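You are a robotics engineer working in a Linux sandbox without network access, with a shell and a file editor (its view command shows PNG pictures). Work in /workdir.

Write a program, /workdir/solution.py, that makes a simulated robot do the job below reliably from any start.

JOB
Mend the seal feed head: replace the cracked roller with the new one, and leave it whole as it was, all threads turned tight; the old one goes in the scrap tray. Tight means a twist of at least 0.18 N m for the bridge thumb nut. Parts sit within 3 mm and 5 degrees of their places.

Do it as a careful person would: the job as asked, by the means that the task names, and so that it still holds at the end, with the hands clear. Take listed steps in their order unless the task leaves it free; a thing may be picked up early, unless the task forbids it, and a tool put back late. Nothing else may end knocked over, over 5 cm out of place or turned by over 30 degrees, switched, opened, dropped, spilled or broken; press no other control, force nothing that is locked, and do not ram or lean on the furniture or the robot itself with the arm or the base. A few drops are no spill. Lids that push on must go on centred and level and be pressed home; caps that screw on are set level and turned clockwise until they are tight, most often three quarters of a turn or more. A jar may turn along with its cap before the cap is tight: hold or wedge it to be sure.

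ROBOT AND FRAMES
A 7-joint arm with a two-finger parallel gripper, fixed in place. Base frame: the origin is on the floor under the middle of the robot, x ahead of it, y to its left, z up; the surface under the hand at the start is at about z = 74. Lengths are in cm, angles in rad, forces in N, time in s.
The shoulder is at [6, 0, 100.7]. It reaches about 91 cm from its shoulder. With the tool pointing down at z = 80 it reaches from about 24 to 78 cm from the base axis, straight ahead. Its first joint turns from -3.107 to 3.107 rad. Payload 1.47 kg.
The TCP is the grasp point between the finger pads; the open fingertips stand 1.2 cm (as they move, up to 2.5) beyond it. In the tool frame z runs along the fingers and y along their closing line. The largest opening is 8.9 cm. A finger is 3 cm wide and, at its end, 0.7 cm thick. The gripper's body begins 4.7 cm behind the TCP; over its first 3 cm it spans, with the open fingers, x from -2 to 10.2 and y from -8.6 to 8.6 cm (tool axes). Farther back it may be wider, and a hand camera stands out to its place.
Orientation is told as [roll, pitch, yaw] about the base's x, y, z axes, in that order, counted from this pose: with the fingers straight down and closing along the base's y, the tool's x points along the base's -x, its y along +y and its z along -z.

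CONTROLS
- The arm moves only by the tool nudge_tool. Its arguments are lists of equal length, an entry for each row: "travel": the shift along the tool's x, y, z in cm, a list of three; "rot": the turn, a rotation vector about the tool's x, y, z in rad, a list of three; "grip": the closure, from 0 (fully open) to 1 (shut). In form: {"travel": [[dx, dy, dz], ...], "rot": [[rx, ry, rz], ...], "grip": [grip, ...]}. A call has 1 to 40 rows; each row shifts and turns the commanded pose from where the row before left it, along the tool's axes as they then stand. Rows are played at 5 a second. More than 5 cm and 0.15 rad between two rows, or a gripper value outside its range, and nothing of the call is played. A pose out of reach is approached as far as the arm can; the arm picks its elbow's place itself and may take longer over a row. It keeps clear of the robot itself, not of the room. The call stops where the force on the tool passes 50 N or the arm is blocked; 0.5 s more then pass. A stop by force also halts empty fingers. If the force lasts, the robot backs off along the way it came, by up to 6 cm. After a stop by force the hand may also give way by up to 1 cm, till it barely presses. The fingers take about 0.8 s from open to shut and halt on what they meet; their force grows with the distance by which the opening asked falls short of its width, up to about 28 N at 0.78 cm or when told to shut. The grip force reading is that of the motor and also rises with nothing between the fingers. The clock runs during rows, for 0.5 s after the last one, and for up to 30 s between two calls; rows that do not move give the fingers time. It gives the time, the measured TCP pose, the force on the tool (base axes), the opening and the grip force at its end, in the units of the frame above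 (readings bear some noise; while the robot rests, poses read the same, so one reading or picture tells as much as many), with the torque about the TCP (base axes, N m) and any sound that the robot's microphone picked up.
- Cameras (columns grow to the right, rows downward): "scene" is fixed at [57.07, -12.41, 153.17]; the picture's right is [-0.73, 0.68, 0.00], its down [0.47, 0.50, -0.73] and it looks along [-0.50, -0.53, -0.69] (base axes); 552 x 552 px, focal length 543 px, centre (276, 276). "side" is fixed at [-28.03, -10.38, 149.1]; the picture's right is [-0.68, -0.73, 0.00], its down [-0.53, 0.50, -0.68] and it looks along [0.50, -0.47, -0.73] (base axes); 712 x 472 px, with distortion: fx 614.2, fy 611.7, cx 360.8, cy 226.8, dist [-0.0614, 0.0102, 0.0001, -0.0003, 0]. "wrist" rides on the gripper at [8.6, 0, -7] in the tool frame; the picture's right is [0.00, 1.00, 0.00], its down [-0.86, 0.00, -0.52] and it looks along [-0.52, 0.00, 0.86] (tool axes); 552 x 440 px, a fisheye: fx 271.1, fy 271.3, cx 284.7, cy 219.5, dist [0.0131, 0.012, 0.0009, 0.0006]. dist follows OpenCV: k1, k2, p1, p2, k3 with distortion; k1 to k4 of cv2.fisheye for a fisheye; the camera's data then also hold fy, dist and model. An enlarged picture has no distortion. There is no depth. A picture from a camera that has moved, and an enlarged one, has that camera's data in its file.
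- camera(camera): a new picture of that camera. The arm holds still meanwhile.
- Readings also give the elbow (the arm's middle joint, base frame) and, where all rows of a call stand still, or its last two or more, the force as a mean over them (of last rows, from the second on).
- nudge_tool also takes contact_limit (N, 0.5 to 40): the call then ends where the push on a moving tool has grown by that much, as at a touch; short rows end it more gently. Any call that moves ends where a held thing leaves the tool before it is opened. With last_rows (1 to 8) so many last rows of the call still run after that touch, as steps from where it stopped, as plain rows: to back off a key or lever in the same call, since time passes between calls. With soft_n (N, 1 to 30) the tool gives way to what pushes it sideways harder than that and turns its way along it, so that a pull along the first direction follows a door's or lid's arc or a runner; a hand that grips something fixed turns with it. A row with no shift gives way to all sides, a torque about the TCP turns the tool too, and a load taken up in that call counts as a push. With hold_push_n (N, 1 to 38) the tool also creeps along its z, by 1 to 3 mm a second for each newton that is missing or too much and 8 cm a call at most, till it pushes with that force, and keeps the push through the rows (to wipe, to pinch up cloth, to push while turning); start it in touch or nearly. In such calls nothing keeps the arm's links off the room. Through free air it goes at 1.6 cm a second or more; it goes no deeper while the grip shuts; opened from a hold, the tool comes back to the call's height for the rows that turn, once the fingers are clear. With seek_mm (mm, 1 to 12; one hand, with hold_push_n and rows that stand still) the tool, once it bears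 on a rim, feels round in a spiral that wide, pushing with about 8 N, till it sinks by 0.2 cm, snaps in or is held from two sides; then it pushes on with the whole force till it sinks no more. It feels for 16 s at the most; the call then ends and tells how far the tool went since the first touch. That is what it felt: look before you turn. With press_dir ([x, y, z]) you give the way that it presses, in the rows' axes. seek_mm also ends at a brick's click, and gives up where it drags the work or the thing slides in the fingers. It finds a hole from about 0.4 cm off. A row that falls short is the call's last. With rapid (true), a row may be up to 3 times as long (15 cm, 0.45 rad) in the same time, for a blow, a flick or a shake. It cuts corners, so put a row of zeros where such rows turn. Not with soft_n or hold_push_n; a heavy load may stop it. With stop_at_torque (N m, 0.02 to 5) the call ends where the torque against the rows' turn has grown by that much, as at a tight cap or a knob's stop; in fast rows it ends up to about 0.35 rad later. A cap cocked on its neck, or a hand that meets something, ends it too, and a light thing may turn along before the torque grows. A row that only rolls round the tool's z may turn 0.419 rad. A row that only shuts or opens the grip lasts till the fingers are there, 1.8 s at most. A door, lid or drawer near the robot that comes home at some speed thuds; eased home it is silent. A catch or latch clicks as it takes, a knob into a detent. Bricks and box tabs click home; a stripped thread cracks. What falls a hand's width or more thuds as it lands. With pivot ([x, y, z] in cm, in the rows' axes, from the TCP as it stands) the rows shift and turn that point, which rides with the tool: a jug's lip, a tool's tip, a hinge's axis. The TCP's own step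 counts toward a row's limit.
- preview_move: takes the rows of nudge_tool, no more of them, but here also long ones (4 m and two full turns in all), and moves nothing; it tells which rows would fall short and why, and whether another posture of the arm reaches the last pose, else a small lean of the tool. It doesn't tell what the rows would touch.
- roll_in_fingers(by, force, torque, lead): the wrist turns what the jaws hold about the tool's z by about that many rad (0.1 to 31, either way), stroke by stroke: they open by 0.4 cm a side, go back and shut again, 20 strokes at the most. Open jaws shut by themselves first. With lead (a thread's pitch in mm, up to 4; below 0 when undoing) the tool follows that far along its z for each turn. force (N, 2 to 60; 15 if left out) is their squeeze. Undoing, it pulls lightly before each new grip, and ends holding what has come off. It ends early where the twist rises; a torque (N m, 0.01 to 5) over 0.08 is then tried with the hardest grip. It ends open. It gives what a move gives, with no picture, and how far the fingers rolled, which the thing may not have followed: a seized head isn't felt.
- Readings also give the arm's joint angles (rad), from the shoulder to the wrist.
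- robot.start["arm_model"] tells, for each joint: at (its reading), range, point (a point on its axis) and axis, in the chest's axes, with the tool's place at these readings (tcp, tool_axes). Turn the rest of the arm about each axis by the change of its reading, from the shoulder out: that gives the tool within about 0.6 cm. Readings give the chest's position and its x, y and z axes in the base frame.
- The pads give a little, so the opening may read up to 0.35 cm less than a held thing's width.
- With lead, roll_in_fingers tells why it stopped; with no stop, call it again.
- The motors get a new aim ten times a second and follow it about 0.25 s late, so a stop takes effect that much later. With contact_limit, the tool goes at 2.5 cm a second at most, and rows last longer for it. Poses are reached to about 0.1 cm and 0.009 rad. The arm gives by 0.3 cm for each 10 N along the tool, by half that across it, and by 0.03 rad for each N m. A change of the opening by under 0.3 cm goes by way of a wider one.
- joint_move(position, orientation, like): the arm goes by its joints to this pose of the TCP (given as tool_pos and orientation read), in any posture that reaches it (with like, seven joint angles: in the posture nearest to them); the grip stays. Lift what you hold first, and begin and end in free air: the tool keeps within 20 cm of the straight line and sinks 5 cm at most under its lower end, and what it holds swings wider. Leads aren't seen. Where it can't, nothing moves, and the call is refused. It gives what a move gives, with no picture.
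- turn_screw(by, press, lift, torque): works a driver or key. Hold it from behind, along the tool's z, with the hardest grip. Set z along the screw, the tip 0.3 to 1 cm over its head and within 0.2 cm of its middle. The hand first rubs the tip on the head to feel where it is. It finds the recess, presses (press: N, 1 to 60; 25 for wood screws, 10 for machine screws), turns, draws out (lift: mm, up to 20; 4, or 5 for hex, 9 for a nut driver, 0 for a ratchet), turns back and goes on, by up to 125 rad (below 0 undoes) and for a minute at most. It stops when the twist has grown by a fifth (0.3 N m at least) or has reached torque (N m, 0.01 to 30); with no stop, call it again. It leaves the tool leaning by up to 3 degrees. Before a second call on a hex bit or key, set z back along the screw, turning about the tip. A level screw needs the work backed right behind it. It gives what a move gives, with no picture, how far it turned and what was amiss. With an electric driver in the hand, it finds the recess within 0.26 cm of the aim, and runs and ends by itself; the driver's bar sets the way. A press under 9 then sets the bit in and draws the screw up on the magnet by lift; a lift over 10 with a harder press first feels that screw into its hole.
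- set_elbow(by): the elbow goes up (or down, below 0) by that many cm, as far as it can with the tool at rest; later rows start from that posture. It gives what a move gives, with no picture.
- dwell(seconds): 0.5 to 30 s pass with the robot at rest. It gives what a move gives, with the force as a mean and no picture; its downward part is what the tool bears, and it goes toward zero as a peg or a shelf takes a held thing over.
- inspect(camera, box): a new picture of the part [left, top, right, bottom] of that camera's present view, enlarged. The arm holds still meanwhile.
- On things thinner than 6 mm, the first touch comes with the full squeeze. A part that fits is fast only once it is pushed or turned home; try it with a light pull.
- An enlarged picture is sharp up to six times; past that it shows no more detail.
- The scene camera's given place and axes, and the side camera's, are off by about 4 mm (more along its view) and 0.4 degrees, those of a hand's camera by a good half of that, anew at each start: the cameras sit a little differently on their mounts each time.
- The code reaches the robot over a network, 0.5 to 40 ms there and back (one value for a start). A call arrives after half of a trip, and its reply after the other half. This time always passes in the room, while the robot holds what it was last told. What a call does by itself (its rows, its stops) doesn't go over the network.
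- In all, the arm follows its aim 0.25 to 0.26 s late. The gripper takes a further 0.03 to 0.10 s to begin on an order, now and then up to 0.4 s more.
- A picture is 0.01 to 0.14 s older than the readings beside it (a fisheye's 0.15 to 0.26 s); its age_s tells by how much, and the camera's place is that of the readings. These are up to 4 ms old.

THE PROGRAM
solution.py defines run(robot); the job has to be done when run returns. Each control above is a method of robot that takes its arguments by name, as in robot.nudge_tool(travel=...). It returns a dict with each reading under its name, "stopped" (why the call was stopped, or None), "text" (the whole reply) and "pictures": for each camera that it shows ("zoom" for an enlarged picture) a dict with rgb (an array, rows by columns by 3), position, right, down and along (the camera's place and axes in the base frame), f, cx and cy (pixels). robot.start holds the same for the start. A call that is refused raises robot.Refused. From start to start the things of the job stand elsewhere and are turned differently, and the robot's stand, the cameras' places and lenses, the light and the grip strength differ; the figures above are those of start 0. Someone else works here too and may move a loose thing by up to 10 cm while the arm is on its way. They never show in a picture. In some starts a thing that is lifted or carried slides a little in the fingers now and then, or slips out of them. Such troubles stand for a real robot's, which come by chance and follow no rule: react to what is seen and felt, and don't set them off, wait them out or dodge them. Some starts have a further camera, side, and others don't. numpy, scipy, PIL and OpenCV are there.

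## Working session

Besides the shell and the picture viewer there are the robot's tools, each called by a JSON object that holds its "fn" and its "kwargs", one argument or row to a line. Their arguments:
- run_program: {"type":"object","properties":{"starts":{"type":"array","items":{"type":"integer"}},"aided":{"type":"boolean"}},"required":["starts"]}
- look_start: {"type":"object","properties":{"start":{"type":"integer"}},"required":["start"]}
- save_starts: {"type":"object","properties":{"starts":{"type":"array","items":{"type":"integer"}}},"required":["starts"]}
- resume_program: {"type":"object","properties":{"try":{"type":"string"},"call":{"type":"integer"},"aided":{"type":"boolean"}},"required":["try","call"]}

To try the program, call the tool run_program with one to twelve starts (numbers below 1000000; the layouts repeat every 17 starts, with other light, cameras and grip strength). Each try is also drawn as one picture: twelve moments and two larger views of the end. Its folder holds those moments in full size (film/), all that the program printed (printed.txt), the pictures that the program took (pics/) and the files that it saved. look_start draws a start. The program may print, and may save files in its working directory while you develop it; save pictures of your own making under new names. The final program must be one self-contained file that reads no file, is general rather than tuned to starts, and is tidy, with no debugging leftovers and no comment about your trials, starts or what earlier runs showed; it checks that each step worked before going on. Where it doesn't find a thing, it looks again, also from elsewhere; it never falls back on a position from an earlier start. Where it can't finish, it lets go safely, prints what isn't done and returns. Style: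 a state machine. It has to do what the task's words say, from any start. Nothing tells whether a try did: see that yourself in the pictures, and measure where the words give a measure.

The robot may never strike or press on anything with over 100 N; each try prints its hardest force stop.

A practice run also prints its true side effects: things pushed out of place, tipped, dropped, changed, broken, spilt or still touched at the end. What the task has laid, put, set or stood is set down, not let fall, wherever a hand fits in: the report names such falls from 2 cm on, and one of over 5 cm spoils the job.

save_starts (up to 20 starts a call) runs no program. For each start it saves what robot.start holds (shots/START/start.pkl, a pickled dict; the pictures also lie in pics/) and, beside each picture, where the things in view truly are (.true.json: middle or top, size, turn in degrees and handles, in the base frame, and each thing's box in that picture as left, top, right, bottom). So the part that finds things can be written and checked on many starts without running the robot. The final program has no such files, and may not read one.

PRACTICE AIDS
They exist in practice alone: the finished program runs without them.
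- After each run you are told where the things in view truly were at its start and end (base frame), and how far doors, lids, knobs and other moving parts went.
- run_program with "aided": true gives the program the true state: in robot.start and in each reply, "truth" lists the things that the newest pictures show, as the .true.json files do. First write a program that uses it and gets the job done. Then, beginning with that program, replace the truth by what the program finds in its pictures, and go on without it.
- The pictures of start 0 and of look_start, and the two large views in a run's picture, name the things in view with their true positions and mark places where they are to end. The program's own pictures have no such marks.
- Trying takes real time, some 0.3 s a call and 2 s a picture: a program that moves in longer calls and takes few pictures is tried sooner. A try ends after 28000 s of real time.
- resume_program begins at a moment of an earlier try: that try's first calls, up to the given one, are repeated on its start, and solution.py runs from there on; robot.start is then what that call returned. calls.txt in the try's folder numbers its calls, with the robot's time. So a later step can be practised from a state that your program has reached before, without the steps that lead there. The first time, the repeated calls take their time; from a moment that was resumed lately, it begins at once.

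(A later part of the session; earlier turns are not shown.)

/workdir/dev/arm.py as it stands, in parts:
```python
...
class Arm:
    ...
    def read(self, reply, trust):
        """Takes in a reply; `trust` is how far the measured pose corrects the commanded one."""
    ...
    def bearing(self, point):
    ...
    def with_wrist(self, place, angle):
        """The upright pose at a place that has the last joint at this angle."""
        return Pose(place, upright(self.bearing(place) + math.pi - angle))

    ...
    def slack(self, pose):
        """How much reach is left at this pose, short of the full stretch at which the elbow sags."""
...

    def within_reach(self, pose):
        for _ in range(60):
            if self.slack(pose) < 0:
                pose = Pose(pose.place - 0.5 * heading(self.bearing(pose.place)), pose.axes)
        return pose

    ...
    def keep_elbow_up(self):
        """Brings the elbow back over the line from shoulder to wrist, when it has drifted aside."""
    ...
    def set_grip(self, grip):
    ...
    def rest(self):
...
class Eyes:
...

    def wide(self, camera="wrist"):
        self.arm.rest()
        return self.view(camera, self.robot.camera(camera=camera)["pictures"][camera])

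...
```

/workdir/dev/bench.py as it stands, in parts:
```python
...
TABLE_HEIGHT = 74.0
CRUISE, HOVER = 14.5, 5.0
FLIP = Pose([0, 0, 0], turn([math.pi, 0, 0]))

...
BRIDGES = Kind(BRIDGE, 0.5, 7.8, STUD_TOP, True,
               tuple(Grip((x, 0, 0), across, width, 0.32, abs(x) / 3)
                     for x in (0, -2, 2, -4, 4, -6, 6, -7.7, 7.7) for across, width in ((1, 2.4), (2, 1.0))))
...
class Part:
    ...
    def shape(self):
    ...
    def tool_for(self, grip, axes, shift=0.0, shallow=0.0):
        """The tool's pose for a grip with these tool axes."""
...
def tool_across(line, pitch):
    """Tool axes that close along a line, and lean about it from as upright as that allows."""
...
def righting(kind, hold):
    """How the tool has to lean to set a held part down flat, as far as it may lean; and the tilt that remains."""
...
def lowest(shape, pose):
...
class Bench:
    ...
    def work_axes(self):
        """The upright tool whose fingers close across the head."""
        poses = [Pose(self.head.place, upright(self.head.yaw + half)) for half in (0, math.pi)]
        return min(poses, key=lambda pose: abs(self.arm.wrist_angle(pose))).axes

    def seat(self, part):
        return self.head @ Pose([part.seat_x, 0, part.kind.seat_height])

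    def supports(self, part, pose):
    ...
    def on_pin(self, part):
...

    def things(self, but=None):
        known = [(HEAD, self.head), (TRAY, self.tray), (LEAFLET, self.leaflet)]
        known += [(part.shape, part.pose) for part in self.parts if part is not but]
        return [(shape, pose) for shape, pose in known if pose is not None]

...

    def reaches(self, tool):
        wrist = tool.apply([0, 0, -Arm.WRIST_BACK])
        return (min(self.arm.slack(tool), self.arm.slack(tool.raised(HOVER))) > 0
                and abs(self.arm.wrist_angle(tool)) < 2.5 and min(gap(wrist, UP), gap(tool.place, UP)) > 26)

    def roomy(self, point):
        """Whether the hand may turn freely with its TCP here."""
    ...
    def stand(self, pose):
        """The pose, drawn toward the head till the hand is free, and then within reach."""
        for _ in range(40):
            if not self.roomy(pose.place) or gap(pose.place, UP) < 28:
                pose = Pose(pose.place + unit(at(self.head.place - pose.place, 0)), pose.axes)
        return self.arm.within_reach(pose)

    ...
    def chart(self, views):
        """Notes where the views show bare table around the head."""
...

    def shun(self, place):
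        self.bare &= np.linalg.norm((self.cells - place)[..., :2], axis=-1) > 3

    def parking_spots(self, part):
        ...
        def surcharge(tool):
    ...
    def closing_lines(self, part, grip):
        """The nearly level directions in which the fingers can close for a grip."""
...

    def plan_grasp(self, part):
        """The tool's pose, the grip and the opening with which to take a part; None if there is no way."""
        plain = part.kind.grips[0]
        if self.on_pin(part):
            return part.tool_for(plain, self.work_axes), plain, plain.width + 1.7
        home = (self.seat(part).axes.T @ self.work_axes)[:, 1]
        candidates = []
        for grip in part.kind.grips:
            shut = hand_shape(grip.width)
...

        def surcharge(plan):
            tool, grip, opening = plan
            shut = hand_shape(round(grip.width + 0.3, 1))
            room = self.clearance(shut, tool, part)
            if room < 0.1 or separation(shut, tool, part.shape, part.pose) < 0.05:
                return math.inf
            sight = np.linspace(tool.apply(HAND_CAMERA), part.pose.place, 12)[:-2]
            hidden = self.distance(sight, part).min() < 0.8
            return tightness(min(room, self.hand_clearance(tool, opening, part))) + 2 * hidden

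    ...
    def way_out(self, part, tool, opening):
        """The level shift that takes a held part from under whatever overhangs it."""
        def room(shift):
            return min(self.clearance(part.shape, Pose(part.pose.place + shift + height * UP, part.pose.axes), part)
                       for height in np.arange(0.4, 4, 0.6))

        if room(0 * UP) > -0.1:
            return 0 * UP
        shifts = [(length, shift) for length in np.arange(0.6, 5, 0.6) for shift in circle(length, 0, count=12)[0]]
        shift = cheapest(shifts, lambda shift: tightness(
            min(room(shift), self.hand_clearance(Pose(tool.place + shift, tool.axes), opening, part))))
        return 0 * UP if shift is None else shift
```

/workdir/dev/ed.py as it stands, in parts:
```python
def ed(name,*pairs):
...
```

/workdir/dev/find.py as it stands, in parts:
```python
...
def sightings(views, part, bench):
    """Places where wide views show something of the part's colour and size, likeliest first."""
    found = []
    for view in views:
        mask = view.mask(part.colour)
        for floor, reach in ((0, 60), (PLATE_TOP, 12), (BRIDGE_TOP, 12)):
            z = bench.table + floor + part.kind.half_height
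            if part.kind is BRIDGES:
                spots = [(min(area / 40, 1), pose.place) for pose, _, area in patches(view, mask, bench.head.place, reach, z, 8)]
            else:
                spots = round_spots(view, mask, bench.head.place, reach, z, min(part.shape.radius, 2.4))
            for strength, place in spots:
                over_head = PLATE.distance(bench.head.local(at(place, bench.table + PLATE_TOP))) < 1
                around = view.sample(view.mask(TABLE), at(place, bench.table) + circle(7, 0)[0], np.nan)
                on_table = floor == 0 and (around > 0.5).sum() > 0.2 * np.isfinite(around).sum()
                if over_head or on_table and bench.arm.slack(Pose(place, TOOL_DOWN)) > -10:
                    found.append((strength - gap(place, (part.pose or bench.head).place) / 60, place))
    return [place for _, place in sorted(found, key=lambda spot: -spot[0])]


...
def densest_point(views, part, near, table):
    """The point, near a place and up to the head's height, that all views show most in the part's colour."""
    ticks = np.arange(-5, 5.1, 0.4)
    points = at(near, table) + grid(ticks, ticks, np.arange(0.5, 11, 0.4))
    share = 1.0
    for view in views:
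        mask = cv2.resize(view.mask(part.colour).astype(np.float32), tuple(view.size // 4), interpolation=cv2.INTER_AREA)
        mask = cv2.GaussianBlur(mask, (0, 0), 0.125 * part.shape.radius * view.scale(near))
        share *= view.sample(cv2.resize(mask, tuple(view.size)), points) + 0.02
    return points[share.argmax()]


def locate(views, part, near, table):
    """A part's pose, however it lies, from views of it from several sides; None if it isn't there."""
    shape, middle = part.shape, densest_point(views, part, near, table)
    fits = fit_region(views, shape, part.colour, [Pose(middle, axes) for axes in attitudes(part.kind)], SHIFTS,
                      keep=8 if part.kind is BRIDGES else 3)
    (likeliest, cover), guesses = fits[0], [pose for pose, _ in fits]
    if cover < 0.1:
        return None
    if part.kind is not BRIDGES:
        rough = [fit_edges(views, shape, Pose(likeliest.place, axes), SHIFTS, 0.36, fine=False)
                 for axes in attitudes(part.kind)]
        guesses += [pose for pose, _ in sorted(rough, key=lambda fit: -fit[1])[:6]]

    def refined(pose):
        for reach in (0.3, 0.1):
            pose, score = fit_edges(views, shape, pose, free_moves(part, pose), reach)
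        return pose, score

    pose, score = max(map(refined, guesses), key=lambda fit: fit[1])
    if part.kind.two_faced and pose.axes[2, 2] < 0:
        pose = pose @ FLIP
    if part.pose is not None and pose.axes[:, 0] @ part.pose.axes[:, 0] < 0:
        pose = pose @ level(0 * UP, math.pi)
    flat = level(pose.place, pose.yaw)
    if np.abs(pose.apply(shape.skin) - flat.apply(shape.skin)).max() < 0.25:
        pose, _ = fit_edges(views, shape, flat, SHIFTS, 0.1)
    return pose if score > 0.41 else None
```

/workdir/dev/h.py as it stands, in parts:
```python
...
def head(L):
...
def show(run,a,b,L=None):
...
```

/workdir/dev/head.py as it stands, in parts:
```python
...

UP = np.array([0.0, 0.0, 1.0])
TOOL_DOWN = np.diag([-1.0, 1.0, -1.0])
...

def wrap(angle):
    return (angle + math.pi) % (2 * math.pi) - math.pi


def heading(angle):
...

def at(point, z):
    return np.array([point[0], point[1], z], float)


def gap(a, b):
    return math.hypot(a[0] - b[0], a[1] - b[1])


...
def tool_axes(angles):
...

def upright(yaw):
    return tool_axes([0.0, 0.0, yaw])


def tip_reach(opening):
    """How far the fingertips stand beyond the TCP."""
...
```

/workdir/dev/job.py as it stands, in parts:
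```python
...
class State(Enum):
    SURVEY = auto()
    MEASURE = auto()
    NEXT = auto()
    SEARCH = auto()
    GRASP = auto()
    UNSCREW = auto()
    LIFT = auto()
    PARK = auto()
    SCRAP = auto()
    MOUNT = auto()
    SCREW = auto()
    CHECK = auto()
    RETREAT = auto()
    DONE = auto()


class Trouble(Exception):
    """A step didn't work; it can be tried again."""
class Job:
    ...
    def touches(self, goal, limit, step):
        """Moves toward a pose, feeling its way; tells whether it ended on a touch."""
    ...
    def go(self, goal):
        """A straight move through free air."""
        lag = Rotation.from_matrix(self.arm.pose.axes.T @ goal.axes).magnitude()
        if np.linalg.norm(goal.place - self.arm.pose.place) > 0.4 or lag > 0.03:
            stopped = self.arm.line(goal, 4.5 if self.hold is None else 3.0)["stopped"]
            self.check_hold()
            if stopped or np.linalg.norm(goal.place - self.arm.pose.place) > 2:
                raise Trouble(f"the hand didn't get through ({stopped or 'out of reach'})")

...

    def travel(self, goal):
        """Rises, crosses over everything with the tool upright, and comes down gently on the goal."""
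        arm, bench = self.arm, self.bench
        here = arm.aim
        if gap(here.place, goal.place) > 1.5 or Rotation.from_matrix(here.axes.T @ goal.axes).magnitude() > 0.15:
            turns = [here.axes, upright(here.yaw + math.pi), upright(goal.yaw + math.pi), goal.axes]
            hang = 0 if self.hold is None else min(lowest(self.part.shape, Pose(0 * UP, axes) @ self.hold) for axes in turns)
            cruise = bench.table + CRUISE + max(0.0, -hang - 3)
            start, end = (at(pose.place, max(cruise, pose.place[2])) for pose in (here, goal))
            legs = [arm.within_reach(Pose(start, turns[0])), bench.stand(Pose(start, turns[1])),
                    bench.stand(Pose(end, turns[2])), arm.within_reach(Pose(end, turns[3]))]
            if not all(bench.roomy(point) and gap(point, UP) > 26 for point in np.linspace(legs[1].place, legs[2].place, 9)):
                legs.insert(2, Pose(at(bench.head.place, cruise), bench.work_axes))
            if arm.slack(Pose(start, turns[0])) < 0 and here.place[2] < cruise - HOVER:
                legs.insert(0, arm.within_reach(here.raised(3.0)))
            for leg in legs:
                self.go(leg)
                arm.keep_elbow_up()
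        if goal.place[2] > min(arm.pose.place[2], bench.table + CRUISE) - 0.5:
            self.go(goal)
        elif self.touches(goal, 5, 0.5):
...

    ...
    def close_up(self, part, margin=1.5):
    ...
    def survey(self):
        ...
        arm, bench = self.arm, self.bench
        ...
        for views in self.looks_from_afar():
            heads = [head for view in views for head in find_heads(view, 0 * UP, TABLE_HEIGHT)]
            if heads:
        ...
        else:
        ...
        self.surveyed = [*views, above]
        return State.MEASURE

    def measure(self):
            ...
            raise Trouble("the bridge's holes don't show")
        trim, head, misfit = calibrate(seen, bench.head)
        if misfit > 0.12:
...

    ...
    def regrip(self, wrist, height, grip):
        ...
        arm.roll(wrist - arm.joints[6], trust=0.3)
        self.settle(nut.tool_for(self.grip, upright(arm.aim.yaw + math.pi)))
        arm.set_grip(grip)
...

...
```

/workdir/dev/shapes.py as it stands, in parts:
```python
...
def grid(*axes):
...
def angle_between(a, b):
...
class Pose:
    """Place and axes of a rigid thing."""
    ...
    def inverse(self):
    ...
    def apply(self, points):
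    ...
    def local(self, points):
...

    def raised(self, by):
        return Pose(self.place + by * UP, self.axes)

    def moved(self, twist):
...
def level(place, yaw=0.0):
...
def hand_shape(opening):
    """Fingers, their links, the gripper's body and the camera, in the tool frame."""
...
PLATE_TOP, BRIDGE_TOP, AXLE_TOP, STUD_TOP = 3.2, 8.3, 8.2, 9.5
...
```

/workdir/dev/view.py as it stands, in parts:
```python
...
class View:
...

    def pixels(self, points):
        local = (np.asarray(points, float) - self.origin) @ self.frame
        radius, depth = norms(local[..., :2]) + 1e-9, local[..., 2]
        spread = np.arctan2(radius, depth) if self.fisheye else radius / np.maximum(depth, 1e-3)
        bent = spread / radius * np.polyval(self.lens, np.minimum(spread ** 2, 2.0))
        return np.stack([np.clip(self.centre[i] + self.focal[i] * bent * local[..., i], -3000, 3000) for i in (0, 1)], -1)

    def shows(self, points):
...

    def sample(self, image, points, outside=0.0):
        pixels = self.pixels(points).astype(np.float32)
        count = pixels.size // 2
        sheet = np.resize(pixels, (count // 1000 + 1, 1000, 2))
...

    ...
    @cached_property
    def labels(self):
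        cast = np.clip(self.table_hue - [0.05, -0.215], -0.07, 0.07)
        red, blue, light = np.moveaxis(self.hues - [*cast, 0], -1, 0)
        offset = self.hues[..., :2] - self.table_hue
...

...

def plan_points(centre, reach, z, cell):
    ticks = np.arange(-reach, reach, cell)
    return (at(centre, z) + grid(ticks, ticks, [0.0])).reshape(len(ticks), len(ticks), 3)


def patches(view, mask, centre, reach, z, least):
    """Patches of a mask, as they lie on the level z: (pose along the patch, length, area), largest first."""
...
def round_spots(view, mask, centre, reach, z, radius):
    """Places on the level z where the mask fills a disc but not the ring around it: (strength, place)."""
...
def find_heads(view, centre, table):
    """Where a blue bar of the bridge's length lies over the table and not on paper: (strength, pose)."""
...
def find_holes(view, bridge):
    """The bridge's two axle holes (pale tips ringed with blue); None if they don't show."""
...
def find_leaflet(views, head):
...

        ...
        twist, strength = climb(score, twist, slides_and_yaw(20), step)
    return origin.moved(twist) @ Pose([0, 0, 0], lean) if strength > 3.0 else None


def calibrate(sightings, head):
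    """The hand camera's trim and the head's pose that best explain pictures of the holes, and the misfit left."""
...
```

```bash
cd /workdir/dev; python3 - <<'E'
from ed import ed
def between(name,a,b):
    s=open(name+'.py').read(); return s[s.index(a):s.index(b)]
ed('head','UP = np.array([0.0, 0.0, 1.0])','ZERO, UP = np.zeros(3), np.array([0.0, 0.0, 1.0])',
'''def wrap(angle):
''','''def wrap(angle):
''',
'''def at(point, z):
''','''def at(point, z):
    """The point at another height."""
''','''def gap(a, b):
''','''def gap(a, b):
    """Level distance of two points."""
''','''def upright(yaw):
    return tool_axes([0.0, 0.0, yaw])
''','''def upright(yaw):
    """Tool axes with the fingers straight down and x along this heading."""
    return tool_axes([0.0, 0.0, yaw + math.pi])
''')
ed('view','''        return np.stack([np.clip(self.centre[i] + self.focal[i] * bent * local[..., i], -3000, 3000) for i in (0, 1)], -1)
''','''        pixels = [self.centre[axis] + self.focal[axis] * bent * local[..., axis] for axis in (0, 1)]
        return np.clip(np.stack(pixels, -1), -3000, 3000)
''','''    def pixels(self, points):
''','''    def pixels(self, points):
        """Where points of the room fall in the picture."""
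''','''    def sample(self, image, points, outside=0.0):
''','''    def sample(self, image, points, outside=0.0):
        """An image's values where points of the room fall."""
''','''    def labels(self):
''','''    def labels(self):
        """Per pixel, its colour's name; the table serves as the measure of cast and brightness."""
''','''def plan_points(centre, reach, z, cell):
''','''def plan_points(centre, reach, z, cell):
    """A square lattice on the level z."""
''')
ed('arm','upright(self.bearing(place) + math.pi - angle)','upright(self.bearing(place) - angle)',
'''    def within_reach(self, pose):
''','''    def within_reach(self, pose):
        """The pose, drawn toward the shoulder as far as need be."""
''','''    def wide(self, camera="wrist"):
''','''    def wide(self, camera="wrist"):
        """A camera's whole picture, taken at rest."""
''')
ed('find',
between('find',"        mask = view.mask(part.colour)\n","            for strength, place in spots:"),
'''        mask, centre = view.mask(part.colour), bench.head.place
        for floor, reach in ((0, 60), (PLATE_TOP, 12), (BRIDGE_TOP, 12)):
            z = bench.table + floor + part.kind.half_height
            if part.kind is BRIDGES:
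                spots = [(min(area / 40, 1), pose.place) for pose, _, area in patches(view, mask, centre, reach, z, 8)]
            else:
                spots = round_spots(view, mask, centre, reach, z, min(part.shape.radius, 2.4))
''',
'''        mask = cv2.resize(view.mask(part.colour).astype(np.float32), tuple(view.size // 4), interpolation=cv2.INTER_AREA)
''','''        mask = view.mask(part.colour).astype(np.float32)
        mask = cv2.resize(mask, tuple(view.size // 4), interpolation=cv2.INTER_AREA)
''',"level(0 * UP, math.pi)","level(ZERO, math.pi)")
ed('bench',
between('bench',"    def plan_grasp(self, part):","        def surcharge(plan):"),
'''    def approaches(self, part, grip):
        """Tool poses that give a grip: upright or leaning, centred or not, deep or shallow; each with its cost."""
        shut = hand_shape(grip.width)
        usual = self.work_axes[:, 1]
        if part.kind is BRIDGES:
            usual = part.pose.axes @ self.head.axes.T @ usual
        for line in self.closing_lines(part, grip):
            for pitch in (0, 0.15, -0.15, 0.3, -0.3, 0.45, -0.45, 0.6, -0.6, 0.85, 1.05):
                axes = tool_across(line, pitch)
                if not self.reaches(part.tool_for(grip, axes)):
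                    continue
                cost = 1.2 * abs(pitch) + 1.5 * (pitch != 0) + 3 * abs(line[2]) + 0.15 * angle_between(line, usual)
                for shift, shallow in grid([0, -0.55, 0.55, -1.05, 1.05], [0, 0.3, 0.55]):
                    tool = part.tool_for(grip, axes, shift, shallow)
                    if shallow <= grip.bite - 0.15 and lowest(shut, tool) >= self.table + 0.1:
                        yield cost + 0.8 * abs(shift) + 2 * shallow, tool

    def plan_grasp(self, part):
        """The tool's pose, the grip and the opening with which to take a part; None if there is no way."""
        plain = part.kind.grips[0]
        if self.on_pin(part):
            return part.tool_for(plain, self.work_axes), plain, plain.width + 1.7
        candidates = []
        for grip in part.kind.grips:
            for cost, tool in self.approaches(part, grip):
                hold = tool.inverse() @ part.pose
                lean, tilt = righting(part.kind, hold)
                landing = Pose(ZERO, TOOL_DOWN @ lean)
                fall = max(0.0, lowest(part.shape, landing @ hold) - lowest(hand_shape(grip.width), landing))
                cost += grip.cost + 6 * tilt + fall
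                candidates += [(cost, (tool, grip, grip.width + 1.7)), (cost + 1, (tool, grip, grip.width + 0.9))]

''',
'''        if room(0 * UP) > -0.1:
            return 0 * UP
''','''        if room(ZERO) > -0.1:
            return ZERO
''',"return 0 * UP if shift is None","return ZERO if shift is None",
"upright(self.head.yaw + half)) for half in (0, math.pi)]","upright(self.head.yaw + half)) for half in (math.pi, 0)]",
"FLIP = Pose([0, 0, 0],","FLIP = Pose(ZERO,",
"min(gap(wrist, UP), gap(tool.place, UP))","min(gap(wrist, ZERO), gap(tool.place, ZERO))","gap(pose.place, UP) < 28","gap(pose.place, ZERO) < 28",
'''    def shun(self, place):
''','''    def shun(self, place):
        """Takes a place off the chart."""
''','''    def seat(self, part):
''','''    def seat(self, part):
        """The part's pose in the whole head."""
''','''    def things(self, but=None):
''','''    def things(self, but=None):
        """Shape and pose of all that is known."""
''','''    def reaches(self, tool):
''','''    def reaches(self, tool):
        """Whether the arm takes this pose, and the one over it, with ease."""
''')
ed('job',
between('job',"    def travel(self, goal):","        if goal.place[2] > min("),
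'''    def route(self, goal):
        """Poses that lead up, across over everything with the tool upright, and to a place over the goal."""
        arm, bench, here = self.arm, self.bench, self.arm.aim
        turns = [here.axes, upright(here.yaw), upright(goal.yaw), goal.axes]
        cruise = bench.table + CRUISE
        if self.hold is not None:
            hang = -min(lowest(self.part.shape, Pose(ZERO, axes) @ self.hold) for axes in turns)
            cruise += max(0.0, hang - 3)
        start, end = (at(pose.place, max(cruise, pose.place[2])) for pose in (here, goal))
        legs = [arm.within_reach(Pose(start, turns[0])), bench.stand(Pose(start, turns[1])),
                bench.stand(Pose(end, turns[2])), arm.within_reach(Pose(end, turns[3]))]
        crossing = np.linspace(legs[1].place, legs[2].place, 9)
        if not all(bench.roomy(point) and gap(point, ZERO) > 26 for point in crossing):
            legs.insert(2, Pose(at(bench.head.place, cruise), bench.work_axes))
        if arm.slack(Pose(start, turns[0])) < 0 and here.place[2] < cruise - HOVER:
            legs.insert(0, arm.within_reach(here.raised(3.0)))
        return legs

    def travel(self, goal):
        """Goes over to the goal and comes down on it gently."""
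        arm, bench = self.arm, self.bench
        if gap(arm.aim.place, goal.place) > 1.5 or arm.aim.angle_to(goal) > 0.15:
            for leg in self.route(goal):
                self.go(leg)
                arm.keep_elbow_up()
''',
'''        lag = Rotation.from_matrix(self.arm.pose.axes.T @ goal.axes).magnitude()
        if np.linalg.norm(goal.place - self.arm.pose.place) > 0.4 or lag > 0.03:
''','''        if np.linalg.norm(goal.place - self.arm.pose.place) > 0.4 or self.arm.pose.angle_to(goal) > 0.03:
''',
"find_heads(view, 0 * UP, TABLE_HEIGHT)","find_heads(view, ZERO, TABLE_HEIGHT)",
"upright(arm.aim.yaw + math.pi)","upright(arm.aim.yaw)",
"    MEASURE = auto()\n","    FEEL = auto()\n    MEASURE = auto()\n",
between('job',"        return State.MEASURE\n","        trim, head, misfit = calibrate("),
'''        return State.FEEL

    def look_at_holes(self):
        """A close-up of the bridge on the head, and the axle holes in it in their order; None if they don't show."""
        top = self.bench.head.raised(BRIDGE_TOP)
        view = self.eyes.close_up(top.apply([[-4, 0, 0], [4, 0, 0]]), 2)
        holes = find_holes(view, top)
        return view, None if holes is None else holes[np.argsort(top.local(holes)[:, 0])]

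    def feel(self):
        """Finds the middle of the bridge, and its height by touch."""
        arm, bench = self.arm, self.bench
        arm.grip = 0.0
        self.go(Pose(at(bench.head.place, bench.table + CRUISE + 1), bench.work_axes))
        _, holes = self.look_at_holes()
        if holes is None:
            raise Trouble("the bridge's holes don't show")
        span = holes[1] - holes[0]
        bench.head = level(at(holes.mean(0), bench.table), math.atan2(span[1], span[0]))
        contact = Pose(bench.head.place + (BRIDGE_TOP + tip_reach(0)) * UP, bench.work_axes)
        arm.set_grip(1.0)
        if not (self.touches(contact.raised(1.2), 3, 0.4) or self.touches(contact.raised(-1.5), 3, 0.15)):
            raise Trouble("the bridge isn't to be felt")
        bench.head = bench.head.raised(arm.pose.place[2] - contact.place[2])
        return State.MEASURE

    def measure(self):
        """Measures head and hand camera together from four sides, and finds the other things."""
        arm, bench, eyes = self.arm, self.bench, self.eyes
        arm.grip = 0.0
        views, seen = [], []
        for angle, along in ((2.1, 3.5), (0.7, -3.5), (-0.7, 3.5), (-2.1, -3.5)):
            self.travel(bench.stand(arm.with_wrist(bench.head.apply([along, 0, CRUISE + 1]), angle)))
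            view, holes = self.look_at_holes()
            views.append(view)
            self.surveyed.append(eyes.wide())
            if holes is not None:
                seen.append((view.picture, view.pixels(holes)))
        if len(seen) < 3:
            raise Trouble("the bridge's holes don't show")
''')
ed('shapes','''    def raised(self, by):
''','''    def angle_to(self, other):
        return Rotation.from_matrix(self.axes.T @ other.axes).magnitude()

    def raised(self, by):
''')
ed('view',"origin.moved(twist) @ Pose([0, 0, 0], lean)","origin.moved(twist) @ Pose(ZERO, lean)")
E
grep -n "upright(" *.py | grep -v "^aided\|^motion"; awk 'length>120{print FILENAME": "FNR": "$0}' head.py shapes.py view.py arm.py bench.py find.py job.py; python3 t_plan.py; ./build.sh wrap.py
```

```text
arm.py:42:        return Pose(place, upright(self.bearing(place) - angle))
bench.py:120:        poses = [Pose(self.head.place, upright(self.head.yaw + half)) for half in (math.pi, 0)]
head.py:57:def upright(yaw):
job.py:112:        turns = [here.axes, upright(here.yaw), upright(goal.yaw), goal.axes]
job.py:411:        self.settle(nut.tool_for(self.grip, upright(arm.aim.yaw)))
7 3s (0,12|p0.0 0.0 c3.2) (8,12|p0.0 0.0 c3.7) (-8,18|p0.0 0.0 c4.3) (16,16|p0.0 0.0 c5.4) (0,0|p0.0 0.0 c1.5) [0.45 6.7 c1.6] [0.00 3.8 c5.3] [0.00 4.1 c3.6] [0.00 4.2 c2.8] [0.00 4.2 c2.8]
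8 4s (-0,-12|p0.0 0.0 c1.3) (14,-8|p0.0 0.0 c1.6) (24,-6|p0.0 -0.5 c1.3) (-18,-12|p0.0 0.0 c1.8) (0,0|p0.2 -1.0 c1.4) [0.00 6.7 c1.6] [0.00 3.8 c1.6] [0.00 4.1 c1.1] [0.00 4.2 c1.1] [0.00 4.2 c1.4]
12 4s (-0,-12|p0.0 0.0 c2.1) (-8,-12|p0.0 0.0 c2.2) (22,-6|p0.0 -0.5 c2.0) (-16,-16|p0.0 0.0 c1.8) (0,0|p0.0 -1.0 c1.2) [0.00 6.7 c1.3] [0.00 3.8 c1.7] [0.00 4.1 c1.8] [0.00 4.2 c1.8] [0.00 4.2 c1.9]
16 3s (-0,12|p0.0 0.0 c3.2) (-8,12|p0.0 0.0 c3.7) (10,14|p0.0 -0.5 c5.1) (-16,10|p0.0 0.0 c3.4) (0,0|p0.0 -0.5 c1.8) [0.30 6.7 c1.8] [0.00 3.8 c2.3] [0.00 4.1 c4.5] [0.00 4.2 c2.8] [0.00 4.2 c2.8]
 1776  9336 82774 ../solution.py
```

```bash
cd /workdir; ls; ls dev; cat dev/build.sh; wc -l dev/*.py solution.py
```

```text
__pycache__
base.py
dev
lsheet.py
pics
runs
sheet.py
shots
solution.py
start0
aided1.py
aided2.py
arm.py
bench.py
build.sh
drop.py
ed.py
find.py
h.py
head.py
job.py
motion.py
shapes.py
t_lay.py
t_loc.py
t_plan.py
t_plan2.py
t_prev.py
t_torque.py
trims.pkl
view.py
wrap.py
#!/bin/bash
cd /workdir/dev; cat head.py shapes.py view.py arm.py bench.py find.py job.py "$@" > ../solution.py; python3 -m py_compile ../solution.py; wc ../solution.py
   184 dev/aided1.py
   207 dev/aided2.py
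   168 dev/arm.py
   295 dev/bench.py
    22 dev/drop.py
     6 dev/ed.py
    80 dev/find.py
   113 dev/h.py
    69 dev/head.py
   598 dev/job.py
   131 dev/motion.py
   184 dev/shapes.py
    19 dev/t_lay.py
    10 dev/t_loc.py
    52 dev/t_plan.py
    23 dev/t_plan2.py
    17 dev/t_prev.py
    12 dev/t_torque.py
   320 dev/view.py
    62 dev/wrap.py
  1776 solution.py
  4348 total
```

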